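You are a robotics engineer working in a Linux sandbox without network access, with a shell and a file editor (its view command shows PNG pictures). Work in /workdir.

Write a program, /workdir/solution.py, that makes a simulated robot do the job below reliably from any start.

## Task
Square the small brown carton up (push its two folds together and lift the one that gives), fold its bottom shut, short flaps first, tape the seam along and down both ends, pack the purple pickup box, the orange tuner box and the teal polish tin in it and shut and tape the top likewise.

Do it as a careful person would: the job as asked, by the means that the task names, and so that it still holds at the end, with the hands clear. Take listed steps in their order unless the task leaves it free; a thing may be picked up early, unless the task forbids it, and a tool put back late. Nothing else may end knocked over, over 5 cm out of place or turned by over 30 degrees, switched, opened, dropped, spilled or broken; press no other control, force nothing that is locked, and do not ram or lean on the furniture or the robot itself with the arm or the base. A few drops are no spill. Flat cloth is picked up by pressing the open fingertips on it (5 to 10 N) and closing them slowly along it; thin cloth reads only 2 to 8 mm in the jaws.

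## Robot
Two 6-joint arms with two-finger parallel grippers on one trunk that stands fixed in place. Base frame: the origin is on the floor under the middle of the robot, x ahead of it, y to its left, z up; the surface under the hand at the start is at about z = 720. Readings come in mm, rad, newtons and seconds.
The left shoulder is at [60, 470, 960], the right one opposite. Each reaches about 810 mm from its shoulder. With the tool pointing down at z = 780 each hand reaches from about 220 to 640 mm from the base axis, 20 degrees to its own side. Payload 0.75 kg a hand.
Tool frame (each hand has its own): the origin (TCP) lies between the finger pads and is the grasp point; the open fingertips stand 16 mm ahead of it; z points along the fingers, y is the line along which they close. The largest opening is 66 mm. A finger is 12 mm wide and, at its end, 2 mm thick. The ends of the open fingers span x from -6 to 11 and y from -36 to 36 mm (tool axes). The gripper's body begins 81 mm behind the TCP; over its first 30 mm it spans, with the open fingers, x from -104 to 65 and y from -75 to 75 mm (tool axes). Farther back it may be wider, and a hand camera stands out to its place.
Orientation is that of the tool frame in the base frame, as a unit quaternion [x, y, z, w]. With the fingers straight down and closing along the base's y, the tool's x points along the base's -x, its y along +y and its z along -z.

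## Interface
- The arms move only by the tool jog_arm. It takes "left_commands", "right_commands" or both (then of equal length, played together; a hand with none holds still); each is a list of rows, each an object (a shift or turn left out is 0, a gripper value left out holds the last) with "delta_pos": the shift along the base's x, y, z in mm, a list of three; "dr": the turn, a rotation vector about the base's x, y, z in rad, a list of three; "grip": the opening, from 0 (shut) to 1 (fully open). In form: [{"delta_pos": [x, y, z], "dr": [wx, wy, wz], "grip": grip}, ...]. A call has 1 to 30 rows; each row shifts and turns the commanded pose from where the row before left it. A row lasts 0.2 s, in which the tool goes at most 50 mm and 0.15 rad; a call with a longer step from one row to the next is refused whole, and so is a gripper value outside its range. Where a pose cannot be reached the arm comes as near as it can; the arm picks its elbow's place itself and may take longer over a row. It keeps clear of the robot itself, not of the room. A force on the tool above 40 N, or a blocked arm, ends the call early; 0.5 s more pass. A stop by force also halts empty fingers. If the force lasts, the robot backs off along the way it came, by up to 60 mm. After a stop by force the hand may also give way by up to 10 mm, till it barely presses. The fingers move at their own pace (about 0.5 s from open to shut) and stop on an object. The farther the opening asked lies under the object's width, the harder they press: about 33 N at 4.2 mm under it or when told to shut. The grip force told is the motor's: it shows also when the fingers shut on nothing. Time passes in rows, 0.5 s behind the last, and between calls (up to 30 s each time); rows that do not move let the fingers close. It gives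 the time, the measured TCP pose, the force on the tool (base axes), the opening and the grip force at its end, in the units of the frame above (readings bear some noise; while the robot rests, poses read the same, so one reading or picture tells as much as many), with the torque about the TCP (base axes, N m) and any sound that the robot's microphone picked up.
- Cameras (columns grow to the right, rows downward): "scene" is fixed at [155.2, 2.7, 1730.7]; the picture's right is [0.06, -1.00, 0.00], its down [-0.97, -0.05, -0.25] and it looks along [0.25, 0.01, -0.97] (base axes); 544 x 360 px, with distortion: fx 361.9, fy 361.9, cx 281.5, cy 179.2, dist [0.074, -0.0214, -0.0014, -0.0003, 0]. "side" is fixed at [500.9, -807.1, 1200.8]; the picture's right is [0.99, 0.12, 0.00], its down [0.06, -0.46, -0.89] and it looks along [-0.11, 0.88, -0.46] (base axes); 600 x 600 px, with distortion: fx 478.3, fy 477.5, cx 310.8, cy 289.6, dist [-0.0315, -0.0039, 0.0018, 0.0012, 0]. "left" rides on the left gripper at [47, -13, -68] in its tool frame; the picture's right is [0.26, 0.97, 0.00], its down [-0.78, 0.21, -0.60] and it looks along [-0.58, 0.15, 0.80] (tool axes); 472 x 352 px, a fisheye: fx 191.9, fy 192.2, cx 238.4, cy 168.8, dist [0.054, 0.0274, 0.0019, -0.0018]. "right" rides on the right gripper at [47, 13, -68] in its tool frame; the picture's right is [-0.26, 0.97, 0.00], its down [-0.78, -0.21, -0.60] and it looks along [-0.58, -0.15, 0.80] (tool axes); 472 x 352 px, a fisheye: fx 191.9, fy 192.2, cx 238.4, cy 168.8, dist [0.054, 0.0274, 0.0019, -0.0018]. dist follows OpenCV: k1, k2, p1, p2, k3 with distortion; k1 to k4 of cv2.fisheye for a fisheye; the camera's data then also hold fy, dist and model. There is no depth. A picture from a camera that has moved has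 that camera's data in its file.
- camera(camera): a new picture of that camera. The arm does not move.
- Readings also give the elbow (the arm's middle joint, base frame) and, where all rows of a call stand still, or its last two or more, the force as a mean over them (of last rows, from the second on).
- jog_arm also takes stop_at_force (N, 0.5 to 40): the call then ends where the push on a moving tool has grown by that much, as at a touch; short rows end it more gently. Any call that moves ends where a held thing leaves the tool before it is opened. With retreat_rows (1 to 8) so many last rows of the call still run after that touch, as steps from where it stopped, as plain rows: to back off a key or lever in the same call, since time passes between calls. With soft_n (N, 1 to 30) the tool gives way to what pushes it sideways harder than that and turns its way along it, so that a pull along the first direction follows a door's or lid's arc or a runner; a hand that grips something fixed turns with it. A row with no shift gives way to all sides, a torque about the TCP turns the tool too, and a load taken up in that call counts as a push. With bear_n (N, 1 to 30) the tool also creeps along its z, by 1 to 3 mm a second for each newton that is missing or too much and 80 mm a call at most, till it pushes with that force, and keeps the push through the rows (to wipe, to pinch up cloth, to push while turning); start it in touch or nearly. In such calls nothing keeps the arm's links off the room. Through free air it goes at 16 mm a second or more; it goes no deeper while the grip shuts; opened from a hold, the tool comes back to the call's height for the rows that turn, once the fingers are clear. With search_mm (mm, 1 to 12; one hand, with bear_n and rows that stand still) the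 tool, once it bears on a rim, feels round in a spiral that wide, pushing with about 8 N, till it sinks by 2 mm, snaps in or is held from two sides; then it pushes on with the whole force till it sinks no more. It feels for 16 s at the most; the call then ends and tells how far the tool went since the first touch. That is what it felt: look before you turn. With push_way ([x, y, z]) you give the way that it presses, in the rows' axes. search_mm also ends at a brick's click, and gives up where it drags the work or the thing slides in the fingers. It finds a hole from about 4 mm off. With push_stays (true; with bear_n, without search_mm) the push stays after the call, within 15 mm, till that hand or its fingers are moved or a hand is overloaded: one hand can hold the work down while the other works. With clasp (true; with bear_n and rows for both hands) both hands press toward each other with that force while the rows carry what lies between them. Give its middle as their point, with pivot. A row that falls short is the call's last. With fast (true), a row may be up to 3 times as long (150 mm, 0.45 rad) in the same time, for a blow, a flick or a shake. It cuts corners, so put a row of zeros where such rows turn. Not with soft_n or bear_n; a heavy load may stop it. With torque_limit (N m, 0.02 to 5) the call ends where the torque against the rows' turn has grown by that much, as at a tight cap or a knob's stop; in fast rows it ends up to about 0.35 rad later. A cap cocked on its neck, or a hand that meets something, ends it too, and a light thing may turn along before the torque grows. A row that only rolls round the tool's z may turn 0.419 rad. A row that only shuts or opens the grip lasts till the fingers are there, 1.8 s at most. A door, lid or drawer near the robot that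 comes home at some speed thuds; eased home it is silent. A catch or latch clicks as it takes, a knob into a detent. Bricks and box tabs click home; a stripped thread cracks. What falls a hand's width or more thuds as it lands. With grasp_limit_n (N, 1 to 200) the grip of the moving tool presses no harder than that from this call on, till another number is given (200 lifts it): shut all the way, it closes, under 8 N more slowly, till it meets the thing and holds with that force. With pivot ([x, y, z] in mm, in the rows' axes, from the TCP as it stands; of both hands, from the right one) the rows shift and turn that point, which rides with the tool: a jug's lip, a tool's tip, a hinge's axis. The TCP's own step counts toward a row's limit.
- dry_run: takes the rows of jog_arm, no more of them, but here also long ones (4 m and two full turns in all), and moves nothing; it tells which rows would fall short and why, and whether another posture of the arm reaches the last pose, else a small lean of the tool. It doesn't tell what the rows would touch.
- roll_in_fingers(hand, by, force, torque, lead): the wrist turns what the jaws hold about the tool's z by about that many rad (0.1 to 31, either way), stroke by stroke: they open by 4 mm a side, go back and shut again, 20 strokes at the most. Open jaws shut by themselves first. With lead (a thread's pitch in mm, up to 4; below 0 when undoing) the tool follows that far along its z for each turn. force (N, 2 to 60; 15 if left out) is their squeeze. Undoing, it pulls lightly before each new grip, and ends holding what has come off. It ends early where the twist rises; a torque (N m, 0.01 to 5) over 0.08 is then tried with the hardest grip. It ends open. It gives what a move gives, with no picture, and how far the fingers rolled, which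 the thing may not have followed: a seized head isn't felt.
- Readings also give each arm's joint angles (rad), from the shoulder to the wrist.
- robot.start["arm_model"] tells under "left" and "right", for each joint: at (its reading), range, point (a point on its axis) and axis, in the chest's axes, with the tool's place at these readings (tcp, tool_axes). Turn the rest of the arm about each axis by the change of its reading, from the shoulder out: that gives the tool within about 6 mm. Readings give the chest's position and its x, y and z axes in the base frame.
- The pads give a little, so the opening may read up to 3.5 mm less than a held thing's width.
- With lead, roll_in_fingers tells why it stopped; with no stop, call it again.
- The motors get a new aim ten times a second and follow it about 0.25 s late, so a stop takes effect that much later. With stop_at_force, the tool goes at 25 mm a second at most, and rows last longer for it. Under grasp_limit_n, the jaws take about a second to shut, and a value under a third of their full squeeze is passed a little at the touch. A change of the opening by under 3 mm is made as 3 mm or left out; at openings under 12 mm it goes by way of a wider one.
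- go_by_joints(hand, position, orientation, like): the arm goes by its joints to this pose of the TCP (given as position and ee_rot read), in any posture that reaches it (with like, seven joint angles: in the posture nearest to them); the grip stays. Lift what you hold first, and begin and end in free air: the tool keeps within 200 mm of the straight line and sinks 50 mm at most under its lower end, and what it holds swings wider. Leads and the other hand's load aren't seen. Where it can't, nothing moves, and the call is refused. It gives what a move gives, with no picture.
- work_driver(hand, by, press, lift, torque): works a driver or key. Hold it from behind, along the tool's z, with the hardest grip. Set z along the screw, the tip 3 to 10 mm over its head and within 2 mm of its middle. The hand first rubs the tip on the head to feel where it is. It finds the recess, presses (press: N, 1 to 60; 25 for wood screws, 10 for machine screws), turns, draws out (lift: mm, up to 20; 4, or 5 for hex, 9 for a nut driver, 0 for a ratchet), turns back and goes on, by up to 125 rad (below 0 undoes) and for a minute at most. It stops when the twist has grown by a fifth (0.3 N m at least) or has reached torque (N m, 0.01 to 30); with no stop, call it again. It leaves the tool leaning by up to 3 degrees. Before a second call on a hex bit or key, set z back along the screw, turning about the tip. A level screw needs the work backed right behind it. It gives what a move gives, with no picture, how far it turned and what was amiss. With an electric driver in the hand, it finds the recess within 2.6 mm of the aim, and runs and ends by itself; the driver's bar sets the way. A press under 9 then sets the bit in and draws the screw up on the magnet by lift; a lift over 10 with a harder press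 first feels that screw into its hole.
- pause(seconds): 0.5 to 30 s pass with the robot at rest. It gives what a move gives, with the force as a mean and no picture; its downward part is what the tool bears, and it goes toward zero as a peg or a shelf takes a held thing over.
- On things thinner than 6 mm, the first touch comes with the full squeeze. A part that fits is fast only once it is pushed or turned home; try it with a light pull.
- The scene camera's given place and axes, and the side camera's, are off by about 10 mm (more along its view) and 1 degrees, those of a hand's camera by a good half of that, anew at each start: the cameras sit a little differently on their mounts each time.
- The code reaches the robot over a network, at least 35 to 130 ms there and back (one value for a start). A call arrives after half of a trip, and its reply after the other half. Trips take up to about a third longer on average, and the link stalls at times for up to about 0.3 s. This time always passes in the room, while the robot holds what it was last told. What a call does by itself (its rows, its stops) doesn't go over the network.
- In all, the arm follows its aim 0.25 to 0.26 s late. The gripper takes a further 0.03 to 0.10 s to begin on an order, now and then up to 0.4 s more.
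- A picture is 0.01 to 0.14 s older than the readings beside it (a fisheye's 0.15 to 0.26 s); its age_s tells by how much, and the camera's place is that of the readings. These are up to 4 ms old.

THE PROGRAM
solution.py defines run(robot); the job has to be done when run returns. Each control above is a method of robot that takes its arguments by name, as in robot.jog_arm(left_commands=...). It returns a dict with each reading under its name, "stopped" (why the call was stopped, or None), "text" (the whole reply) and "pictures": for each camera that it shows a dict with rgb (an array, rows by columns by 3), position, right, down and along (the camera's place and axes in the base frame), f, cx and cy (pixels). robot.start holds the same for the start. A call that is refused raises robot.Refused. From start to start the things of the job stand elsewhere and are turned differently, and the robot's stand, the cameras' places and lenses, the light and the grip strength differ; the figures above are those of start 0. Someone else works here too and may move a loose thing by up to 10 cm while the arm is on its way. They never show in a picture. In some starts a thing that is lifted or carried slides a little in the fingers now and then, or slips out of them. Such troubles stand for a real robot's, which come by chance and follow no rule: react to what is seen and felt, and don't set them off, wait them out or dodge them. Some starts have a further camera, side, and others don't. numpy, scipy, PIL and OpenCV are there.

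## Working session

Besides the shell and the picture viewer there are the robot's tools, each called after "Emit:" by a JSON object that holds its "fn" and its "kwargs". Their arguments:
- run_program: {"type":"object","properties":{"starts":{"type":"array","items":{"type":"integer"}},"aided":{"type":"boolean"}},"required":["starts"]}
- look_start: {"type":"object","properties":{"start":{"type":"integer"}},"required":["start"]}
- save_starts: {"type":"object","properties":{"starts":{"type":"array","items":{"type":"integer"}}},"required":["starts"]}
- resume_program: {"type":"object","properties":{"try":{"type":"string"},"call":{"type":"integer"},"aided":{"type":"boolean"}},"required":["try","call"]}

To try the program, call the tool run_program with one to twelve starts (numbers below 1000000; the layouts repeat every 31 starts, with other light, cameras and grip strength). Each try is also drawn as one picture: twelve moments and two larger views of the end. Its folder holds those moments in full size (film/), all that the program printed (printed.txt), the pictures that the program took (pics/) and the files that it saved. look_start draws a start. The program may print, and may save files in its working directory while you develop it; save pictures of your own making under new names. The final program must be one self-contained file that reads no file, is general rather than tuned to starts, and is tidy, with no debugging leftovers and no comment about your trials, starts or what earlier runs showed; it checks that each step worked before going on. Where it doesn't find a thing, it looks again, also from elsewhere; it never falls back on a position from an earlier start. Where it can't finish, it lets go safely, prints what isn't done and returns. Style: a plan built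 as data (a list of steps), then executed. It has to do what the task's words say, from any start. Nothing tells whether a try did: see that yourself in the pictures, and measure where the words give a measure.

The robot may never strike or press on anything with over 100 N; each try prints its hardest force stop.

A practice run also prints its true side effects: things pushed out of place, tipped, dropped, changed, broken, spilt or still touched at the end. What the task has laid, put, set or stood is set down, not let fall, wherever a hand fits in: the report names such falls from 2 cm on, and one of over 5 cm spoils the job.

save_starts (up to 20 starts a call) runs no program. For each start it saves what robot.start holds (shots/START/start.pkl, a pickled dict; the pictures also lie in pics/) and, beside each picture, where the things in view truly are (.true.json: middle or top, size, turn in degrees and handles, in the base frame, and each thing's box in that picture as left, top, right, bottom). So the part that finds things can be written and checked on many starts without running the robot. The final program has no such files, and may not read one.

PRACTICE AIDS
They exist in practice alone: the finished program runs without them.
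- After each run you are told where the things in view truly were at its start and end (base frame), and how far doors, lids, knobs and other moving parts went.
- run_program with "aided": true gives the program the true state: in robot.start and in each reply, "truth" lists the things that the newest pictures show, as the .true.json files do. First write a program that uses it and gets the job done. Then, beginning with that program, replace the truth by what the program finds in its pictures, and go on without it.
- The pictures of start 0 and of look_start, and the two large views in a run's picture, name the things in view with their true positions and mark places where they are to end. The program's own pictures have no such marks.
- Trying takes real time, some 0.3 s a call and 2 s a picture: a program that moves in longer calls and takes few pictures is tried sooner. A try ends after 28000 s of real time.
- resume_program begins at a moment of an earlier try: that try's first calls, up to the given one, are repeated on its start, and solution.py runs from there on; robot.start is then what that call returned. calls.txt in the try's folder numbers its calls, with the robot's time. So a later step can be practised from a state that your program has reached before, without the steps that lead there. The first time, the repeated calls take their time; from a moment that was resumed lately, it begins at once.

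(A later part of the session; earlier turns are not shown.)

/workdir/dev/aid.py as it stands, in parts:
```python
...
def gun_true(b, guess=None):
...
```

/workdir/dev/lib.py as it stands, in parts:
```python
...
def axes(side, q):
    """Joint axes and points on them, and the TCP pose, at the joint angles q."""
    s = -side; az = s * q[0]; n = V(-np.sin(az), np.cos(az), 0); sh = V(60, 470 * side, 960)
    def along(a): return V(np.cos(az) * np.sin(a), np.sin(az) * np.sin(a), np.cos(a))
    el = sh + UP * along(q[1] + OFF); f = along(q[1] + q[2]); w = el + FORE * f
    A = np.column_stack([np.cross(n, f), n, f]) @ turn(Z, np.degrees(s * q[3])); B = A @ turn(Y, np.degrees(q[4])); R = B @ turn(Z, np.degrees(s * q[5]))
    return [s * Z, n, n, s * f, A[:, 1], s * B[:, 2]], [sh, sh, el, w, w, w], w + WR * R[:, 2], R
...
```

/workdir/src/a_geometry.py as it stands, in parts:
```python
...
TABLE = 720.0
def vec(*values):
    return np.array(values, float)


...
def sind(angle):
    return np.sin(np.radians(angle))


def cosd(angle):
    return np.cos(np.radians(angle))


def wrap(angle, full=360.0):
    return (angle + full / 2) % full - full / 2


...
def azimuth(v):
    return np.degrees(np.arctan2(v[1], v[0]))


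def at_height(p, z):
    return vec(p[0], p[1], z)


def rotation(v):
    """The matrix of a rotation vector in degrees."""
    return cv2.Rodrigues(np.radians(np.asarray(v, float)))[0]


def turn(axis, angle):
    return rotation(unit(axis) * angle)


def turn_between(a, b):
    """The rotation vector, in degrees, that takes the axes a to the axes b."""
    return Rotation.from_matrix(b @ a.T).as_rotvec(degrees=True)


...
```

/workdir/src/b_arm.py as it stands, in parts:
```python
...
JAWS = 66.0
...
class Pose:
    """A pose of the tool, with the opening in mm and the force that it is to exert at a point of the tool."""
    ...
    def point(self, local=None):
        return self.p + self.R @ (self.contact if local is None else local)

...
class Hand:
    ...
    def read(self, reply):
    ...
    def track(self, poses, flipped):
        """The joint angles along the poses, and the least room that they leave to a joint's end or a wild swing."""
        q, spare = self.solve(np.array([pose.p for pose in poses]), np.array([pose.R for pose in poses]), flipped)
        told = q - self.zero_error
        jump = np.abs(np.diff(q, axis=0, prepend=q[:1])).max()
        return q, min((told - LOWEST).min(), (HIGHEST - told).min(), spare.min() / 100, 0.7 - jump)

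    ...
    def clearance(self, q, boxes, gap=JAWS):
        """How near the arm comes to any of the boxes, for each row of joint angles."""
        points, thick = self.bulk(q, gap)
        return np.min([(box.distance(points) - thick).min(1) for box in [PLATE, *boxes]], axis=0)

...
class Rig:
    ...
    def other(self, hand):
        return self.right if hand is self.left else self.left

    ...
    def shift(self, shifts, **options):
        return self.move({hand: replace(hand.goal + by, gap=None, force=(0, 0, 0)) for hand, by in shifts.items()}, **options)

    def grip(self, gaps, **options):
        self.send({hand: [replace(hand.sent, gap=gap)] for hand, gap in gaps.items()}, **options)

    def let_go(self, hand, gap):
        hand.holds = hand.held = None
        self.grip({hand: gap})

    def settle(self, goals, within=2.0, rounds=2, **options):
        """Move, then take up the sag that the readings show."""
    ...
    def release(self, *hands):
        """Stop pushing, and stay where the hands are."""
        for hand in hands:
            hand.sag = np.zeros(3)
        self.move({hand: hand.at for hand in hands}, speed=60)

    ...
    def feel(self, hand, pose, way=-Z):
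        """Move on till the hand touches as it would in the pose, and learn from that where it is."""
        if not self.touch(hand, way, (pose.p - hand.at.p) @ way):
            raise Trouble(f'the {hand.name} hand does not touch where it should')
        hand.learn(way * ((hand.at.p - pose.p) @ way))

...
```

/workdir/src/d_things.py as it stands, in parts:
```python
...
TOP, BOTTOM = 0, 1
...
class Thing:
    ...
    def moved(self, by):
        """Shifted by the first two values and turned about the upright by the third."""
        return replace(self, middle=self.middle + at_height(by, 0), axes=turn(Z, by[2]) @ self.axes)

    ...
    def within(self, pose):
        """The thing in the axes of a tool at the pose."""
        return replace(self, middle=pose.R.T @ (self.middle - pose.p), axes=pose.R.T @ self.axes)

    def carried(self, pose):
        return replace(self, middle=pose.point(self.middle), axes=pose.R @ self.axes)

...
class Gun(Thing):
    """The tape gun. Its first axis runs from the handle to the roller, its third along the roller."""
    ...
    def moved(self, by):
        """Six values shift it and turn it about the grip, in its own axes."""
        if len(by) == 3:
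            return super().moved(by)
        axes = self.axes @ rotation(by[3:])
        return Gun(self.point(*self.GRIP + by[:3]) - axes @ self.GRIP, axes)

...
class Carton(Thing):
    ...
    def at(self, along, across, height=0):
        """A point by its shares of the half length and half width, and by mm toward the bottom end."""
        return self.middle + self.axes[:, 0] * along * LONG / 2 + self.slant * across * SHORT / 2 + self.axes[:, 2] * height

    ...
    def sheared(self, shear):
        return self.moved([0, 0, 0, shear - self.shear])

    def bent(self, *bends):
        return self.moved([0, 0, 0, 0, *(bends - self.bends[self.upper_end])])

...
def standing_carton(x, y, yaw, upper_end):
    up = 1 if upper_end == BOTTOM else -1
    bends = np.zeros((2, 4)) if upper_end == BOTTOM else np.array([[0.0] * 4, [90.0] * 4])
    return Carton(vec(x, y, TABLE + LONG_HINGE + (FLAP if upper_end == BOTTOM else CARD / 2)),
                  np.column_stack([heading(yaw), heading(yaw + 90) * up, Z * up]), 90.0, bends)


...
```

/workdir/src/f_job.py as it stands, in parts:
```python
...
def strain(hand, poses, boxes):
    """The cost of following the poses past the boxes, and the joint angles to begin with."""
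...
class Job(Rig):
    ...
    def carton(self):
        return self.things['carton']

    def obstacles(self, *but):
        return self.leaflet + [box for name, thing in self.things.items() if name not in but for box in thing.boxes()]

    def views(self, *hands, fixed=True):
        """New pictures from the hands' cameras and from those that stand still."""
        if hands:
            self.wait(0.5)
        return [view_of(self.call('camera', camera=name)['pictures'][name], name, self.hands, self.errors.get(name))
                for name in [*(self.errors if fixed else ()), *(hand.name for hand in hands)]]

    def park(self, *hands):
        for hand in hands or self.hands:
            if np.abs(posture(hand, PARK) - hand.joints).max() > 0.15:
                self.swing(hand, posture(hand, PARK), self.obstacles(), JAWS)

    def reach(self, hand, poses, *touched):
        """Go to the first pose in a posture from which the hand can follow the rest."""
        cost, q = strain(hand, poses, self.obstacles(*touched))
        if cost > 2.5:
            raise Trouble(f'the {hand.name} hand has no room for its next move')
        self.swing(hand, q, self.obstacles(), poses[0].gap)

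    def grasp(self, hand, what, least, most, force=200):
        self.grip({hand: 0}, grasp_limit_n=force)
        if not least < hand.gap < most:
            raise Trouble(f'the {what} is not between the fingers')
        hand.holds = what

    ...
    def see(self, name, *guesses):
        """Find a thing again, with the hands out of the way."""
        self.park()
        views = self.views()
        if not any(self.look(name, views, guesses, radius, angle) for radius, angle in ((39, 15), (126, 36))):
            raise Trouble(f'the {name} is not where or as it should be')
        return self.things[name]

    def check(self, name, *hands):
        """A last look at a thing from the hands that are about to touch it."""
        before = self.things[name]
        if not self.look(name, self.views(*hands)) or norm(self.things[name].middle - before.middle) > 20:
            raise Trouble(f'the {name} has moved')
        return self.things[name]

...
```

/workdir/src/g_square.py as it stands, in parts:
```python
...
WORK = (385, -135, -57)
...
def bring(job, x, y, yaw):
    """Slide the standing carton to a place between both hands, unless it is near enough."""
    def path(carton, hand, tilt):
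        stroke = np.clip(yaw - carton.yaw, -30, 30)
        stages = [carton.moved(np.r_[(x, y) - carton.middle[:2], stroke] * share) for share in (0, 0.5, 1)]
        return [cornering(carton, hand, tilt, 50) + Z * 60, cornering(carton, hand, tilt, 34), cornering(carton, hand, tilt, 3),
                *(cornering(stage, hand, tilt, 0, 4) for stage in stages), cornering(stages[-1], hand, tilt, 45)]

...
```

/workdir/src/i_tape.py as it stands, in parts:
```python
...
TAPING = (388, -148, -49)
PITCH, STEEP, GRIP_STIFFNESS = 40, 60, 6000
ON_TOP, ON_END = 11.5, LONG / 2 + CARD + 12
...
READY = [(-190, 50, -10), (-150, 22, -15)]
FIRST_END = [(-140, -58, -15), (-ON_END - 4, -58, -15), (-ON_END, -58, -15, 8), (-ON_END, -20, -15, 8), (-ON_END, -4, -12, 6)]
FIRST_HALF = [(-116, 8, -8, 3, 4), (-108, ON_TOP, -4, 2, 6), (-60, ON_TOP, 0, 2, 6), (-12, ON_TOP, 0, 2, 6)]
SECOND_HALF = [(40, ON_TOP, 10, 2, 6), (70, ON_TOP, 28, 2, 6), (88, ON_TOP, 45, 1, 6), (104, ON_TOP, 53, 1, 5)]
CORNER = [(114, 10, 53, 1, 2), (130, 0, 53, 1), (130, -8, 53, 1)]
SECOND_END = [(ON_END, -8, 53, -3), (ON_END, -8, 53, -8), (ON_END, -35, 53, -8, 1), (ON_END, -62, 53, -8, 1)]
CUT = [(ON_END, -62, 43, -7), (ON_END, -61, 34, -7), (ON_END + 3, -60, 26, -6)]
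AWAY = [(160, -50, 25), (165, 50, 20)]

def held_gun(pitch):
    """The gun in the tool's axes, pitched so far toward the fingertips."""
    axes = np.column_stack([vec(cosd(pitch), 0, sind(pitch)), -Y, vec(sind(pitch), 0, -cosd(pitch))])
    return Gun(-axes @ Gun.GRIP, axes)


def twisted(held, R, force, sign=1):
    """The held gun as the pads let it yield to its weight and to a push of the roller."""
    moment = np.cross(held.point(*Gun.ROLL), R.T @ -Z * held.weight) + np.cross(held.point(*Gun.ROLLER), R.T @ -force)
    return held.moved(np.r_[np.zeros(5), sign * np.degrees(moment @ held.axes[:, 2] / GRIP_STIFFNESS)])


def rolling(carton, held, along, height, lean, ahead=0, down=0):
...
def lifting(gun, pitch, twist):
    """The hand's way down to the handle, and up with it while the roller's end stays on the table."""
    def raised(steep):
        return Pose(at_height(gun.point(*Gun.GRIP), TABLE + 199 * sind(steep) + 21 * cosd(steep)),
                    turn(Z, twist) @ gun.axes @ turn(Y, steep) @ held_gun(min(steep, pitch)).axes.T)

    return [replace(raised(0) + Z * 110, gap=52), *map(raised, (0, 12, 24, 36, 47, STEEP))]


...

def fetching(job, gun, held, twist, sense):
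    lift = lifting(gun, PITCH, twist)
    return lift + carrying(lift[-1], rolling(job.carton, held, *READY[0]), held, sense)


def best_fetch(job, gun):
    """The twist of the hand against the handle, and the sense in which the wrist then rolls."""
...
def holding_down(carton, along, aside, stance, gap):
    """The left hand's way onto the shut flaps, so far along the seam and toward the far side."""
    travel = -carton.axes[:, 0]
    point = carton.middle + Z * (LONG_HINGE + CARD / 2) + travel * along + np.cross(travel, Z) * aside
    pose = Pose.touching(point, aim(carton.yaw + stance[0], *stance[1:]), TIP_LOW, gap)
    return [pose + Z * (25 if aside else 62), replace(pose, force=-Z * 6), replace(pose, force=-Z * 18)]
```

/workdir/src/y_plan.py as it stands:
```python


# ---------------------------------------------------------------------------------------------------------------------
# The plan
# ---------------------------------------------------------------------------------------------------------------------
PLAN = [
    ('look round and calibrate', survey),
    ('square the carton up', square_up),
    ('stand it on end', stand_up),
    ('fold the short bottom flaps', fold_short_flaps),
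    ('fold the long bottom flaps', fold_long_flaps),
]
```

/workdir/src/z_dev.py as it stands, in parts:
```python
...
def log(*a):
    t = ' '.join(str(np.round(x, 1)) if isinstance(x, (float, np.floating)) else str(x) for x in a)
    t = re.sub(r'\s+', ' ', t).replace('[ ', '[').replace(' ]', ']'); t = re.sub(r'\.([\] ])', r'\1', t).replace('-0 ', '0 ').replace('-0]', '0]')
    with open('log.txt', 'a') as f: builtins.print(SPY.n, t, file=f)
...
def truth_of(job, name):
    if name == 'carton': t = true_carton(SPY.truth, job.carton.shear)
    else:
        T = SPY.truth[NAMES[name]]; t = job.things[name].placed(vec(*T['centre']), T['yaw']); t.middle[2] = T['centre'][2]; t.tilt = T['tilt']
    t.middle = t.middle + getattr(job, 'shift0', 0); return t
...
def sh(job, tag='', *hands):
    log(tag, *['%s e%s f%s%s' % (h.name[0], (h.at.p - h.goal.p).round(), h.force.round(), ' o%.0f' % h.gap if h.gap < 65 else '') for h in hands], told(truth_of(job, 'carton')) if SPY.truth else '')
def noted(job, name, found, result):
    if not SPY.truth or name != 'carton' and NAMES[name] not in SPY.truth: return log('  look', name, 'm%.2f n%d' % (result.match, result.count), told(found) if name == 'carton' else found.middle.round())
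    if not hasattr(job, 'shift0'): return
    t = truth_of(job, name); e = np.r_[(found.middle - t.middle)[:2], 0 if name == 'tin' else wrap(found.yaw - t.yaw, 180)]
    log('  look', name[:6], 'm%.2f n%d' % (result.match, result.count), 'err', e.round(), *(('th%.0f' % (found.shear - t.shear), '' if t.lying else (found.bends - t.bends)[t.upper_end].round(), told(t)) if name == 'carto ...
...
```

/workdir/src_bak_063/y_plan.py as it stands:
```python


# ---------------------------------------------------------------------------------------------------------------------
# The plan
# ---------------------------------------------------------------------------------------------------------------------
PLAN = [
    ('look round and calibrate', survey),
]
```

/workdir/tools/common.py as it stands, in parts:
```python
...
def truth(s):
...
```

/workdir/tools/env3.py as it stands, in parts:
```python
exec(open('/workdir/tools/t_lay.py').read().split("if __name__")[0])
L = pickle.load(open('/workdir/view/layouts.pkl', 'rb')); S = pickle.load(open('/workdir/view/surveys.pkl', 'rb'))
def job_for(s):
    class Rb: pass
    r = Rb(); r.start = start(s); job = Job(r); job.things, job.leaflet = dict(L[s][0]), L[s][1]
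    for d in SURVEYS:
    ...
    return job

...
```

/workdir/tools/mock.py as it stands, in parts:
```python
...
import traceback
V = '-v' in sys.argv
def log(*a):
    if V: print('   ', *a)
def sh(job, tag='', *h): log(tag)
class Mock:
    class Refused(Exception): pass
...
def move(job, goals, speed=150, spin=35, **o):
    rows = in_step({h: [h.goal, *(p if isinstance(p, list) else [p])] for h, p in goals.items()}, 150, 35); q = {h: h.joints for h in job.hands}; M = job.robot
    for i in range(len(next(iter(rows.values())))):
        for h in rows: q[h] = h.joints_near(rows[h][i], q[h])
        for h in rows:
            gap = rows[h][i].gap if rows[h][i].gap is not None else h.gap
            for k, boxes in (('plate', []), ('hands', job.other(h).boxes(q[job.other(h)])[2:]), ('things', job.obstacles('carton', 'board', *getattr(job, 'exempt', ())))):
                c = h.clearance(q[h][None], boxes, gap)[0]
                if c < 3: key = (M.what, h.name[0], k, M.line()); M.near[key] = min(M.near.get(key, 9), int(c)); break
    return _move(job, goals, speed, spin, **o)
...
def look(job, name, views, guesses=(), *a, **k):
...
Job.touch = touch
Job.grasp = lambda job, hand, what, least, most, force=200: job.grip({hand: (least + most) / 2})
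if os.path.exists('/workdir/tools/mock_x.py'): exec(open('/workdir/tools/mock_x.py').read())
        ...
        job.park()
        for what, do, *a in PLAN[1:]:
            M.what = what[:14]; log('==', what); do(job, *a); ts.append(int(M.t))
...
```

```bash
cd /workdir && python3 - <<'E'
s=open('src/i_tape.py').read()
s=s.replace("PITCH, STEEP, GRIP_STIFFNESS = 40, 60, 6000","PITCH, STEEP, GRIP_STIFFNESS = 40, 56, 6000")
s=s.replace("""        return Pose(at_height(gun.point(*Gun.GRIP), TABLE + 199 * sind(steep) + 21 * cosd(steep)),
                    turn(Z, twist) @ gun.axes @ turn(Y, steep) @ held_gun(min(steep, pitch)).axes.T)

    return [replace(raised(0) + Z * 110, gap=52), *map(raised, (0, 12, 24, 36, 47, STEEP))]
""","""        axes = flat @ turn(Y, steep)
        return Pose(gun.point(*Gun.GRIP) + (flat - axes) @ vec(199, 0, -21), axes @ held_gun(min(steep, pitch)).axes.T)

    flat = turn(Z, twist) @ gun.axes
    return [replace(raised(0) + Z * 110, gap=52), *map(raised, (0, 12, 24, 36, 46, STEEP))]
""")
s=s.replace("""def fetching(job, gun, held, twist, sense):
    lift = lifting(gun, PITCH, twist)
""","""def fetching(job, gun, held, twist, sense):
    lift = lifting(gun, 90 - np.degrees(np.arccos(held.axes[2, 0])), twist)
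""")
s=s.replace("(ON_END, -8, 53, -3), (ON_END, -8, 53, -8), (ON_END, -35, 53, -8, 1), (ON_END, -62, 53, -8, 1)]","(ON_END, -8, 54, -3), (ON_END, -8, 54, -8), (ON_END, -35, 54, -8, 1), (ON_END, -62, 48, -8, 1)]")
s=s.replace("CUT = [(ON_END, -62, 43, -7)","CUT = [(ON_END, -62, 41, -7)")
s=s.replace("AWAY = [(160, -50, 25), (165, 50, 20)]","AWAY = [(160, -50, 25), (160, 60, 20)]")
s+='''

def take_gun(job):
    """Lift the handle in a light grip till the gun has its pitch, then hold it fast and bring it to the carton."""
    hand, held, gun = job.right, held_gun(PITCH), job.things['gun']
    twist, sense = best_fetch(job, gun)
    job.reach(hand, fetching(job, gun, held, twist, sense), 'gun')
    twist += gun.yaw - job.check('gun', hand).yaw
    _, grip, *path = fetching(job, job.things['gun'], held, twist, sense)
    job.settle({hand: grip + Z * 8}, speed=70)
    job.feel(hand, grip + -Z * 5)
    job.move({hand: grip}, speed=20)
    job.grasp(hand, 'gun', 14, 30, 15)
    rg(job, 'grasped %s %s' % (twist, sense))
    del job.things['gun']
    hand.held = held
    job.settle({hand: path[:6]}, speed=60, spin=15)
    rg(job, 'raised')
    job.grasp(hand, 'gun', 14, 30)
    job.move({hand: path[6:]}, spin=30)
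    rg(job, 'ready')


def put_gun_back(job):
    hand, travel = job.right, -job.carton.axes[:, 0]
    above, *lift = fetching(job, job.gun_home, hand.held, *best_fetch(job, job.gun_home))
    over = lift[-1] + travel * ((hand.goal.point(hand.held.point(*Gun.ROLLER)) - lift[-1].point()) @ travel)
    job.move({hand: [over, *lift[:6:-1], lift[6] + Z * 10]}, spin=30)
    job.settle({hand: lift[6] + Z * 3}, speed=30)
    rg(job, 'over home')
    job.grip({hand: 0}, grasp_limit_n=15)
    job.move({hand: lift[5:0:-1]}, speed=50, spin=14)
    hand.held = None
    job.settle({hand: lift[0]}, speed=25)
    rg(job, 'down')
    job.let_go(hand, 52)
    job.move({hand: above}, speed=90)
    job.things['gun'] = job.gun_home
    job.see('gun')


def look_at_gun(job):
    """See how the gun sits in the hand while it hangs free."""
    hand = job.right
    job.things['gun'] = twisted(hand.held, hand.at.R, np.zeros(3)).carried(hand.at)
    seen = job.look('gun', job.views(job.left))
    hand.held = twisted(job.things.pop('gun').within(hand.at), hand.at.R, np.zeros(3), -1)
    return seen


def hold_down(job, along, aside, stances, gap, stages):
    """Press the left fingers on the flaps, clear of the right hand and the gun at the stages."""
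    left, right = job.hands
    busy = right.track([rolling(job.carton, right.held, *stage) for stage in stages], False)[0]
    boxes = job.obstacles('carton') + [box for q in busy for box in right.boxes(q)]
    stance = min(stances, key=lambda stance: round(strain(left, holding_down(job.carton, along, aside, stance, gap), boxes)[0], 1))
    job.reach(left, holding_down(job.carton, along, aside, stance, gap), 'carton')
    above, *press = holding_down(job.carton if aside else job.check('carton', left), along, aside, stance, gap)
    job.settle({left: above})
    job.move({left: press}, speed=35)
    sh(job, 'held %s' % (stance,), left)
    job.things['carton'] = job.carton.bent(90, 90, 90, 90)


def tape_seam(job):
    left, right = job.hands

    def roll(stages, speed=30, move=job.move):
        for stage in stages:
            move({right: rolling(job.carton, right.held, *stage)}, speed=speed, spin=14)
            rg(job, stage)

    bring(job, *TAPING)
    take_gun(job)
    hold_down(job, 40, 0, [(0, 42), (0, 38), (0, 47)], JAWS, FIRST_HALF[-1:])
    roll(READY[1:], 80, job.settle)
    job.check('carton', left)
    look_at_gun(job)
    roll(FIRST_END[:1], 60, job.settle)
    roll(FIRST_END[1:] + FIRST_HALF)
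    job.views(left)
    job.release(left)
    job.shift({left: Z * 30 - job.carton.axes[:, 0] * 25}, speed=60)
    job.shift({left: np.cross(Z, job.carton.axes[:, 0]) * 110}, speed=90)
    hold_down(job, 10, 53, product((-45, -55, -35), (54, 48, 60), (-45, 0)), 0, FIRST_HALF[-1:] + SECOND_HALF + CUT[:1])
    roll(SECOND_HALF + CORNER)
    look_at_gun(job)
    roll(CORNER[-1:], move=job.settle)
    roll(SECOND_END)
    job.views(left)
    job.sounds = ''
    roll(CUT)
    log('  heard', job.sounds)
    roll(AWAY, 70)
    job.release(left)
    job.shift({left: Z * 60})
    job.park(left)
    put_gun_back(job)
    job.see('carton')
'''
open('src/i_tape.py','w').write(s)
s=open('src/y_plan.py').read()
s=s.replace("    ('fold the long bottom flaps', fold_long_flaps),\n","    ('fold the long bottom flaps', fold_long_flaps),\n    ('tape the bottom', tape_seam),\n")
open('src/y_plan.py','w').write(s)
s=open('src/z_dev.py').read()
s=s.replace("def noted(job","""def gun_true(t, guess):
    from scipy.optimize import least_squares
    c = vec(*t['centre']); hv = vec(*t['handles'][0]) - c
    def res(r):
        R = guess @ rotation(r); u = R[:, 0]
        return np.r_[R @ vec(-93.8, -18.2, 0) - hv, np.degrees(np.arccos(np.clip(R[2, 2], -1, 1))) - t['tilt'], 2 * np.hypot(u[0], u[1]) * wrap(azimuth(u) - t['yaw']), (np.abs(R[2]) @ vec(307, 125, 58) - np.diff(t['foot_top_z'])) / 2, r / 100]
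    return Gun(c, guess @ rotation(least_squares(res, np.zeros(3)).x))
def true_gun(job):
    h = job.right; g = gun_true(SPY.truth['red tape gun'], (h.held.carried(h.at) if h.held else job.things.get('gun', job.gun_home)).axes); return replace(g, middle=g.middle + job.shift0)
def rg(job, tag):
    if not SPY.truth: return log(tag)
    h = job.right; g = true_gun(job); c = truth_of(job, 'carton'); T = -at_height(c.axes[:, 0], 0); F = np.array([T, np.cross(T, Z), Z]); r = F @ (g.point(*Gun.ROLLER) - c.middle - Z * 52.3); G = g.within(h.at)
    e = turn_between(held_gun(PITCH).axes, G.axes) @ G.axes
    log(re.sub(r'\\.\\d+|,', '', str(tag)), 'R%s L%.0f t%.0f y%.0f' % (r.round(), np.degrees(np.arctan2(-g.axes[:, 0] @ T, -g.axes[2, 0])), np.degrees(g.axes[2, 2]), np.degrees(g.axes[:, 2] @ T)), 'in', (G.point(*Gun.GRIP) @ G.axes).round(), e.round(), 'e%s f%s o%.0f' % ((F @ h.miss).round(), (F @ h.force).round(), h.gap), 'C%s d%.0f' % (c.middle[:2].round(), c.yaw), c.bends[c.upper_end, ::2].round() if c.bends[c.upper_end, ::2].min() < 88 else '')
def noted(job""")
s=s.replace("""    t = truth_of(job, name); e =""","""    if name == 'gun' and job.right.held:
        t = true_gun(job); return log('  look gun m%.2f n%d' % (result.match, result.count), 'roller err', ((found.point(*Gun.ROLLER) - t.point(*Gun.ROLLER)) @ t.axes).round(), (turn_between(t.axes, found.axes) @ t.axes).round())
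    t = truth_of(job, name); e =""")
s=s.replace("""    if not hasattr(job, 'shift0'): return
""","""    if not hasattr(job, 'shift0'): return
""")
open('src/z_dev.py','w').write(s)
s=open('tools/mock.py').read()
s=s.replace("def sh(job, tag='', *h): log(tag)","def sh(job, tag='', *h): log(tag)\nrg = sh")
s=s.replace("for k, boxes in (('plate', []), ('hands', job.other(h).boxes(q[job.other(h)])[2:]), ('things', job.obstacles('carton', 'board', *getattr(job, 'exempt', ())))):\n                c = h.clearance(q[h][None], boxes, gap)[0]","for k, boxes in (('plate', []), ('hands', job.other(h).boxes(q[job.other(h)])[2:]), ('things', job.obstacles('carton', 'board', *getattr(job, 'exempt', ())))):\n                c = h.clearance(q[h][None], boxes, gap)[0]")
s=s.replace("Job.grasp = lambda job, hand, what, least, most, force=200: job.grip({hand: (least + most) / 2})","def grasp(job, hand, what, least, most, force=200): job.grip({hand: (least + most) / 2}); hand.holds = what\nJob.grasp = grasp")
s=s.replace("        for what, do, *a in PLAN[1:]:","        if FIRST > 1: job.things['carton'] = STATES[FIRST]\n        for what, do, *a in PLAN[FIRST:LAST]:")
s=s.replace("V = '-v' in sys.argv","V = '-v' in sys.argv\nFIRST, LAST = int(os.environ.get('A', 1)), int(os.environ.get('B', 99))\n_b, _t = standing_carton(*WORK, BOTTOM), standing_carton(*WORK, TOP)\nSTATES = {3: _b.sheared(76), 4: _b.bent(0, 60, 0, 60), 5: _b.bent(52, 87, 52, 87).moved([8, 5, -8]), 6: standing_carton(*TAPING, BOTTOM).bent(90, 90, 90, 90), 7: _t, 10: _t, 12: _t.bent(52, 87, 52, 87)}")
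open('tools/mock.py','w').write(s)
E
grep -n "^L = \|L\[s\]" tools/env3.py; time A=5 python3 tools/mock.py 0 5 9 12 17 21 30
```

```text
2:L = pickle.load(open('/workdir/view/layouts.pkl', 'rb')); S = pickle.load(open('/workdir/view/surveys.pkl', 'rb'))
5:    r = Rb(); r.start = start(s); job = Job(r); job.things, job.leaflet = dict(L[s][0]), L[s][1]
0 t [177] calls 75 cpu 3 tape the botto r things [92]:0 tape the botto r things [93]:0 tape the botto r things [94]:0
5 t [180] calls 75 cpu 3
9 t [185] calls 76 cpu 3 tape the botto r things [92]:2 tape the botto r things [93]:2 tape the botto r things [94]:2
12 t [179] calls 75 cpu 3
17 t [182] calls 74 cpu 3
21 t [176] calls 75 cpu 3 tape the botto r things [92]:0 tape the botto r things [93]:0 tape the botto r things [94]:0
30 t [184] calls 76 cpu 3
real	0m26.875s
user	0m26.783s
sys	0m0.083s
```

```bash
cd /workdir && ls && wc -l src/*.py && cat mk.sh dev/x.py tools/log.sh
```

```text
__pycache__
b.sh
build.sh
dev
mk.sh
pics
runs
shots
solution.py
src
src_bak_063
start0
tools
view
    89 src/a_geometry.py
   352 src/b_arm.py
   257 src/c_vision.py
   217 src/d_things.py
   183 src/e_sight.py
   200 src/f_job.py
   201 src/g_square.py
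   158 src/h_flaps.py
   181 src/i_tape.py
    13 src/y_plan.py
   118 src/z_dev.py
  1969 total
#!/bin/bash
cd /workdir; cat src/[a-z]_*.py dev/x.py > solution.py; python3 -m py_compile solution.py
RESUME='067_start0'
#!/bin/bash
# logs of the newest run (all starts); optional: first step to show
cd /workdir; N=$(ls runs | tail -1 | cut -d_ -f1)
for R in runs/${N}_*; do echo "# $R"; if [ -n "$1" ]; then sed -n "/ == $1 /,\$p" $R/log.txt; grep -q " == $1 " $R/log.txt || tail -3 $R/log.txt; else cat $R/log.txt; fi | cut -c1-${2:-260}; done
```

```bash
cd /workdir && cat src/a_geometry.py src/b_arm.py
```

```text
import re
from copy import copy
from dataclasses import dataclass, replace
from itertools import product

import cv2
import numpy as np
from scipy.spatial.transform import Rotation

# ---------------------------------------------------------------------------------------------------------------------
# Geometry. Lengths are in mm, forces in N, and angles in degrees except those of joints.
# ---------------------------------------------------------------------------------------------------------------------
X, Y, Z = np.eye(3)
TABLE = 720.0


def vec(*values):
    return np.array(values, float)


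def norm(v):
    return np.linalg.norm(v, axis=-1)


def unit(v):
    return v / (norm(v)[..., None] + 1e-12)


def sind(angle):
    return np.sin(np.radians(angle))


def cosd(angle):
    return np.cos(np.radians(angle))


def wrap(angle, full=360.0):
    return (angle + full / 2) % full - full / 2


def heading(angle):
    return vec(cosd(angle), sind(angle), 0)


def azimuth(v):
    return np.degrees(np.arctan2(v[1], v[0]))


def at_height(p, z):
    return vec(p[0], p[1], z)


def rotation(v):
    """The matrix of a rotation vector in degrees."""
    return cv2.Rodrigues(np.radians(np.asarray(v, float)))[0]


def turn(axis, angle):
    return rotation(unit(axis) * angle)


def turn_between(a, b):
    """The rotation vector, in degrees, that takes the axes a to the axes b."""
    return Rotation.from_matrix(b @ a.T).as_rotvec(degrees=True)


def aim(toward, tilt, roll=0):
    """Tool axes that point down, tilted toward an azimuth and then rolled about the fingers."""
    return turn(Z, toward) @ turn(Y, 180 - tilt) @ turn(Z, roll)


CORNERS = np.array(list(product((-1, 1), repeat=3)), float)
BOX_FACES = [[0, 1, 3, 2], [4, 5, 7, 6], [0, 1, 5, 4], [2, 3, 7, 6], [0, 2, 6, 4], [1, 3, 7, 5]]
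BOX_EDGES = [(i, j) for i in range(8) for j in range(i) if i ^ j in (1, 2, 4)]


@dataclass
class Box:
    middle: np.ndarray
    axes: np.ndarray
    size: np.ndarray

    def corners(self):
        return self.middle + CORNERS * self.size / 2 @ self.axes.T

    def distance(self, points):
        """From the surface to the points; below zero inside."""
        d = np.abs((points - self.middle) @ self.axes) - self.size / 2
        return norm(np.maximum(d, 0)) + np.minimum(d.max(axis=-1), 0)


# ---------------------------------------------------------------------------------------------------------------------
# The arms: kinematics, bulk and motion. Poses are true ones; the joints' zero errors are taken out on the way in and out.
# ---------------------------------------------------------------------------------------------------------------------
UPPER_ARM, FOREARM, WRIST, ELBOW_SET = 305.9, 300.0, 199.8, 0.1965
LOWEST, HIGHEST = vec(-3.0, -1.76, 0.09, -3.0, -1.78, -3.0), vec(3.0, 1.168, 3.05, 3.0, 2.145, 3.0)
STIFFNESS = vec(75, 265, 227, 40, 120, 11) * 1000
FRICTION = np.radians([0.2, 0.73, 0.5, 0.2, 0.2, 0.2])
JAWS = 66.0
TIP, TIP_LOW, TIP_HIGH = vec(2.5, 0, 16), vec(9, 0, 16), vec(-4, 0, 16)
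PLATE = Box(vec(-60, 0, 777), np.eye(3), vec(480, 1300, 114))


class Trouble(Exception):
    """A step went wrong in a way that a fresh attempt may mend."""


@dataclass
class Pose:
    """A pose of the tool, with the opening in mm and the force that it is to exert at a point of the tool."""
    p: np.ndarray
    R: np.ndarray
    gap: float = None
    force: np.ndarray = (0, 0, 0)
    contact: np.ndarray = (0, 0, 0)

    @classmethod
    def touching(cls, point, R, contact=TIP, gap=None, force=(0, 0, 0)):
        return cls(point - R @ contact, R, gap, force, contact)

    def __add__(self, shift):
        return replace(self, p=self.p + shift)

    def point(self, local=None):
        return self.p + self.R @ (self.contact if local is None else local)

    def toward(self, other, share):
        """The pose so far along the straight way of the other's point of contact."""
        a, b = self.point(other.contact), other.point()
        return Pose.touching(a + (b - a) * share, rotation(turn_between(self.R, other.R) * share) @ self.R, other.contact,
                             other.gap, np.multiply(self.force, 1 - share) + np.multiply(other.force, share))

    def turned(self, axis, angle, about):
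        return replace(self, p=about + turn(axis, angle) @ (self.p - about), R=turn(axis, angle) @ self.R)


def in_step(paths, speed, spin):
    """Each hand's poses row by row, so that all reach their next pose together. The first pose is where it stands."""
    rows = {hand: path[:1] for hand, path in paths.items()}
    for i in range(1, max(map(len, paths.values()))):
        legs = {hand: (rows[hand][-1], path[min(i, len(path) - 1)]) for hand, path in paths.items()}
        seconds = max(max(norm(b.p - a.p) / speed, norm(turn_between(a.R, b.R)) / spin,
                          norm(np.subtract(b.force, a.force)) * 2 / speed) for a, b in legs.values())
        count = max(1, int(np.ceil(seconds / 0.2 - 0.01)))
        for hand, (a, b) in legs.items():
            rows[hand] += [a.toward(b, share) for share in np.arange(1, count + 1) / count]
    return rows


def spin(axis, angles):
    """Matrices of turns, in radians, about the y axis (1) or the z axis (2)."""
    i, j = (axis + 1) % 3, (axis + 2) % 3
    m = np.zeros(np.shape(angles) + (3, 3))
    m[..., axis, axis], m[..., i, i], m[..., j, j] = 1, np.cos(angles), np.cos(angles)
    m[..., j, i], m[..., i, j] = np.sin(angles), -np.sin(angles)
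    return m


def gripper_parts(gap, side):
    """Corner points, in the tool's axes, of the fingers, the rail, the two cameras and the motor."""
    def block(xs, ys, zs):
        return list(product(xs, ys, zs))

    fingers = [sum((block((2.5 - w, 2.5 + w), (s * gap / 2, s * (gap / 2 + t)), [z])
                    for z, w, t in ((16, 6.5, 2), (-17, 17, 12), (-50, 28, 22), (-81, 28, 30))), []) for s in (1, -1)]
    mount = [(x, y, z) for x, z in ((-101, -96), (-63, -113), (-111, -117), (-73, -140), (-30, -140)) for y in (-22, 22)]
    return [np.array(part, float) for part in (
        *fingers, block((-35, 35), (-75, -25, 25, 75), (-81, -111)), mount,
        block((29, 65), (-13 * side - 18, -13 * side + 18), (-50, -86)), block((-32, 32), (-35, 35), (-125, -170)))]


class Hand:
    holds = held = None

    def __init__(self, name):
        self.name, self.side = name, 1 if name == 'left' else -1
        self.shoulder = vec(60, 470 * self.side, 960)
        self.zero_error, self.mount_error, self.bias, self.sag = np.zeros(6), np.zeros(6), np.zeros(3), np.zeros(3)
        self.reading = self.at = self.joints = self.force = self.gap = None
        self.goal = self.sent = self.aim = self.lag = None

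    def read(self, reply):
        def value(key):
            return np.array(reply[f'{self.name}_{key}'], float)

        self.reading = Pose(value('position'), Rotation.from_quat(value('ee_rot')).as_matrix())
        self.joints = value('joint angles')[[0, 1, 3, 4, 5, 6]] + self.zero_error
        self.force, self.gap = value('ft_force'), float(value('opening'))
        true, told = self.pose(self.joints), self.pose(self.joints - self.zero_error)
        self.at = Pose(self.reading.p + true.p - told.p - self.bias, true.R @ told.R.T @ self.reading.R)

    def halt(self, sent=None):
        """Go on from where the hand stands, after a move that did not run to its end."""
        self.goal, self.sent, self.aim, self.lag = self.at, sent or self.reading, self.joints, np.zeros(6)

    @property
    def miss(self):
        """How far the point of contact lies from where it was sent."""
        return self.at.point(self.goal.contact) - self.goal.point()

    @property
    def load(self):
        return self.held.boxes() if self.held else []

    def carrying(self, held):
        """A stand-in for planning: this hand with a thing in it, given in the tool's axes."""
        hand = copy(self)
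        hand.held = held
        return hand

    def learn(self, error):
        """Take the readings to be off by so much more, as a touch or a look has shown."""
        self.bias, self.at, self.goal = self.bias + error, self.at + -error, self.goal + -error

    def links(self, q):
        """Elbow, wrist, TCP and the axes of forearm, wrist and tool at the joint angles."""
        base = spin(2, -self.side * q[..., 0])
        elbow = self.shoulder + (base @ spin(1, q[..., 1] + ELBOW_SET))[..., 2] * UPPER_ARM
        forearm = base @ spin(1, q[..., 1] + q[..., 2])
        wrist, rolled = elbow + forearm[..., 2] * FOREARM, forearm @ spin(2, -self.side * q[..., 3])
        tool = rolled @ spin(1, q[..., 4]) @ spin(2, -self.side * q[..., 5])
        return elbow, wrist, wrist + tool[..., 2] * WRIST, forearm, rolled, tool

    def pose(self, q):
        links = self.links(q)
        return Pose(links[2], links[5])

    def solve(self, places, axes, flipped):
        """Joint angles for a run of poses, with the wrist bent one way or the other, and the reach left over in mm."""
        w = places - axes[..., 2] * WRIST - self.shoulder
        toward, span = np.arctan2(w[:, 1], w[:, 0]), norm(w)
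        bend = np.arccos(np.clip((span ** 2 - UPPER_ARM ** 2 - FOREARM ** 2) / (2 * UPPER_ARM * FOREARM), -1, 0.995))
        lift = np.arctan2(norm(w[:, :2]), w[:, 2]) - np.arctan2(FOREARM * np.sin(bend), UPPER_ARM + FOREARM * np.cos(bend))
        m = (spin(2, toward) @ spin(1, lift + bend)).transpose(0, 2, 1) @ axes
        s = -1 if flipped else 1
        q = np.column_stack([-self.side * toward, lift - ELBOW_SET, bend + ELBOW_SET,
                             -self.side * np.arctan2(s * m[:, 1, 2], s * m[:, 0, 2]),
                             s * np.arccos(np.clip(m[:, 2, 2], -1, 1)),
                             -self.side * np.arctan2(s * m[:, 2, 1], -s * m[:, 2, 0])])
        return np.unwrap(q, axis=0), 600 - span

    def joints_near(self, pose, near):
        options = [self.solve(pose.p[None], pose.R[None], flipped)[0][0] for flipped in (False, True)]
        return min((near + wrap(q - near, 2 * np.pi) for q in options), key=lambda q: np.abs(q - near).sum())

    def track(self, poses, flipped):
        """The joint angles along the poses, and the least room that they leave to a joint's end or a wild swing."""
        q, spare = self.solve(np.array([pose.p for pose in poses]), np.array([pose.R for pose in poses]), flipped)
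        told = q - self.zero_error
        jump = np.abs(np.diff(q, axis=0, prepend=q[:1])).max()
        return q, min((told - LOWEST).min(), (HIGHEST - told).min(), spare.min() / 100, 0.7 - jump)

    def bulk(self, q, gap=JAWS):
        """Points on the gripper, its load and the forearm for each row of joint angles, and how thick each is."""
        elbow, wrist, tcp, _, _, tool = self.links(q)
        local = np.concatenate(gripper_parts(gap, self.side) + [box.corners() for box in self.load])
        arm = [wrist + (elbow - wrist) * share for share in np.linspace(0, 1, 6)]
        points = np.concatenate([tcp[:, None] + local @ tool.transpose(0, 2, 1), np.stack(arm, 1)], 1)
        return points, np.r_[np.zeros(len(local)), np.full(6, 42)]

    def clearance(self, q, boxes, gap=JAWS):
        """How near the arm comes to any of the boxes, for each row of joint angles."""
        points, thick = self.bulk(q, gap)
        return np.min([(box.distance(points) - thick).min(1) for box in [PLATE, *boxes]], axis=0)

    def boxes(self, q=None):
        """The gripper, its load and the forearm as obstacles for the other arm."""
        elbow, wrist, tcp, forearm, _, tool = self.links(self.joints if q is None else q)
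        parts = [Box((part.max(0) + part.min(0)) / 2, np.eye(3), np.ptp(part, axis=0))
                 for part in gripper_parts(20 if self.held else JAWS, self.side)]
        return [Box(tcp + tool @ box.middle, tool @ box.axes, box.size) for box in parts + self.load] + [
            Box((elbow + wrist) / 2, forearm, vec(80, 80, FOREARM + 80))]

    def give(self, q, goal):
        """How far the soft joints yield to the goal's force and to the weight of the load."""
        elbow, wrist, _, forearm, rolled, tool = self.links(q)
        axes = [-self.side * Z, forearm[:, 1], forearm[:, 1], -self.side * forearm[:, 2], rolled[:, 1], -self.side * tool[:, 2]]
        pivots = np.array([self.shoulder, self.shoulder, elbow, wrist, wrist, wrist])
        moments = np.cross(goal.point() - pivots, goal.force)
        if self.held:
            moments += np.cross(goal.point(self.held.middle) - pivots, Z * self.held.weight)
        return (moments * axes).sum(1) / STIFFNESS

    def commands(self, goals):
        """What to ask for so that the arm passes through the goals with their forces, despite softness and friction."""
        q, asked = self.joints, []
        for goal in goals:
            q = self.joints_near(goal + (self.bias + self.sag), q)
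            aim = q + self.give(q, goal)
            self.goal, self.aim, self.lag = goal, aim, np.clip(self.lag + 8 * (aim - self.aim), -FRICTION, FRICTION)
            asked.append(replace(self.pose(aim + self.lag - self.zero_error), gap=goal.gap))
        return asked


class Rig:
    """Both arms. Moves take a dict from a hand to a pose or a list of poses."""

    def __init__(self, robot):
        self.robot, self.left, self.right = robot, Hand('left'), Hand('right')
        self.hands, self.reply, self.sounds = (self.left, self.right), robot.start, ''
        for hand in self.hands:
            hand.read(robot.start)
            hand.halt()

    def other(self, hand):
        return self.right if hand is self.left else self.left

    def call(self, name, **arguments):
        reply = getattr(self.robot, name)(**arguments)
        if 'left_position' in reply:
            self.reply = reply
            for hand in self.hands:
                hand.read(reply)
        self.sounds += ' '.join(re.findall(r'heard: (.*)', reply['text']))
        return reply

    def wait(self, seconds):
        self.call('pause', seconds=seconds)

    def send(self, commands, **options):
        """Play commanded poses, a row each. True if a touch that was asked for ended the move."""
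        rows = in_step({hand: [hand.sent, *poses] for hand, poses in commands.items()}, 245, 42)
        for first in range(0, len(rows[next(iter(rows))]) - 1, 30):
            parts = {hand: poses[first:first + 31] for hand, poses in rows.items()}
            reply = self.call('jog_arm', **options, **{f'{hand.name}_commands': [
                {'delta_pos': (b.p - a.p).tolist(), 'dr': np.radians(turn_between(a.R, b.R)).tolist(),
                 **({} if b.gap is None else {'grip': float(np.clip(b.gap / JAWS, 0, 1))})}
                for a, b in zip(part, part[1:])] for hand, part in parts.items()})
            short = re.search(r'out of reach[^\n]*?row (\d+)', reply['text'])
            touched = re.search(r'row (\d+).*as was asked', reply['stopped'] or '')
            brushed = re.search(r'row (\d+) \((\w+) hand.*left the tool', reply['stopped'] or '')
            if brushed and not getattr(self, brushed[2]).holds:
                for hand in parts:
                    hand.sent = hand.reading
                return self.send({hand: poses[first + int(brushed[1]):] for hand, poses in rows.items()}, **options)
            for hand, part in parts.items():
                if touched:
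                    a, b = part[int(touched[1]) - 1:][:2]
                    way = unit(b.p - a.p)
                    hand.halt(Pose(a.p + way * ((hand.reading.p - a.p) @ way), b.R))
                elif reply['stopped'] or f'{hand.name} hand out of reach' in reply['text']:
                    hand.halt()
                elif short:
                    hand.halt(part[int(short[1])])
                else:
                    hand.sent = part[-1]
            if touched:
                return True
            if reply['stopped'] or short:
                raise Trouble(reply['stopped'] or 'a pose was out of reach')
        return False

    def move(self, goals, speed=150, spin=35, **options):
        paths = {hand: [hand.goal, *(poses if isinstance(poses, list) else [poses])] for hand, poses in goals.items()}
        return self.send({hand: hand.commands(rows[1:]) for hand, rows in in_step(paths, speed, spin).items()}, **options)

    def shift(self, shifts, **options):
        return self.move({hand: replace(hand.goal + by, gap=None, force=(0, 0, 0)) for hand, by in shifts.items()}, **options)

    def grip(self, gaps, **options):
        self.send({hand: [replace(hand.sent, gap=gap)] for hand, gap in gaps.items()}, **options)

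    def let_go(self, hand, gap):
        hand.holds = hand.held = None
        self.grip({hand: gap})

    def settle(self, goals, within=2.0, rounds=2, **options):
        """Move, then take up the sag that the readings show."""
        self.move(goals, **options)
        for _ in range(rounds):
            off = {hand: replace(hand.goal, gap=None) for hand in goals if norm(hand.miss) > within}
            if not off:
                break
            for hand in off:
                hand.sag = np.clip(hand.sag - hand.miss, -30, 30)
            self.move(off)

    def release(self, *hands):
        """Stop pushing, and stay where the hands are."""
        for hand in hands:
            hand.sag = np.zeros(3)
        self.move({hand: hand.at for hand in hands}, speed=60)

    def touch(self, hand, way, expected, beyond=12, force=3):
        """Feel along the way for something that should lie so far ahead. A stop well short of it is only friction."""
        start = hand.at.p
        for _ in range(3):
            self.shift({hand: way * 2.5}, speed=12)
            if not self.shift({hand: way * (expected + beyond - (hand.at.p - start) @ way)}, speed=12, stop_at_force=force):
                return False
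            if (hand.at.p - start) @ way > expected - 8:
                break
            force += 1.5
        return True

    def feel(self, hand, pose, way=-Z):
        """Move on till the hand touches as it would in the pose, and learn from that where it is."""
        if not self.touch(hand, way, (pose.p - hand.at.p) @ way):
            raise Trouble(f'the {hand.name} hand does not touch where it should')
        hand.learn(way * ((hand.at.p - pose.p) @ way))

    def routes(self, hand, goal, boxes):
        """Ways by the joints to the goal's joint angles, with the shoulder drawn back more or less, the best first."""
        boxes, found = [*boxes, *self.other(hand).boxes(), Box(vec(500, 0, TABLE - 50), np.eye(3), vec(2e3, 3e3, 100))], []
        for lifts in product((0, 0.14, 0.3, 0.5), repeat=2):
            stops = [q - vec(0, lift, 0, 0, 0, 0) for q, lift in zip((hand.joints, goal), lifts)]
            legs = [np.linspace(a, b, int(np.abs(b - a).max() / 0.09) + 2)
                    for a, b in zip([hand.joints, *stops], [*stops, goal])]
            room = hand.clearance(np.concatenate(legs), boxes)
            gone = np.cumsum(np.abs(np.diff(np.concatenate(legs), axis=0, prepend=[hand.joints])).max(1))
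            wanted = np.minimum(np.minimum(room[0] - 4 + gone * 60, room[-1] - 4 + (gone[-1] - gone) * 60), 40)
            flips = stops[0][4] * stops[1][4] < 0
            fault = max(0, (wanted - room).max(), flips * (70 - hand.clearance(legs[1], boxes).min()) / 2)
            found.append((fault + 4 * sum(lifts), fault, flips, legs))
        return [route[1:] for route in sorted(found, key=lambda route: route[0])]

    def swing(self, hand, goal, boxes, gap=None, speed=220):
        """Go through free air to the goal's joint angles."""
        hand.learn(-hand.bias)
        hand.sag, hand.goal = np.zeros(3), hand.at
        for fault, flips, legs in self.routes(hand, goal, boxes)[:6]:
            if fault > 28:
                break
            out, across, back = [[replace(hand.pose(q), gap=gap) for q in leg[1:]] for leg in legs]
            if not flips:
                self.move({hand: out + across + back}, speed, 40)
                return
            self.move({hand: out}, speed, 40)
            told = legs[1][-1] - hand.zero_error
            try:
                reply = self.call('go_by_joints', hand=hand.name, position=hand.pose(told).p.tolist(),
                                  orientation=Rotation.from_matrix(hand.pose(told).R).as_quat().tolist(),
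                                  like=np.insert(told, 2, 0).tolist())
            except self.robot.Refused:
                continue
            hand.halt(None if reply['stopped'] else hand.pose(told))
            if reply['stopped']:
                raise Trouble(reply['stopped'])
            self.move({hand: back}, speed, 40)
            return
        raise Trouble(f'the {hand.name} arm finds no free way')
```

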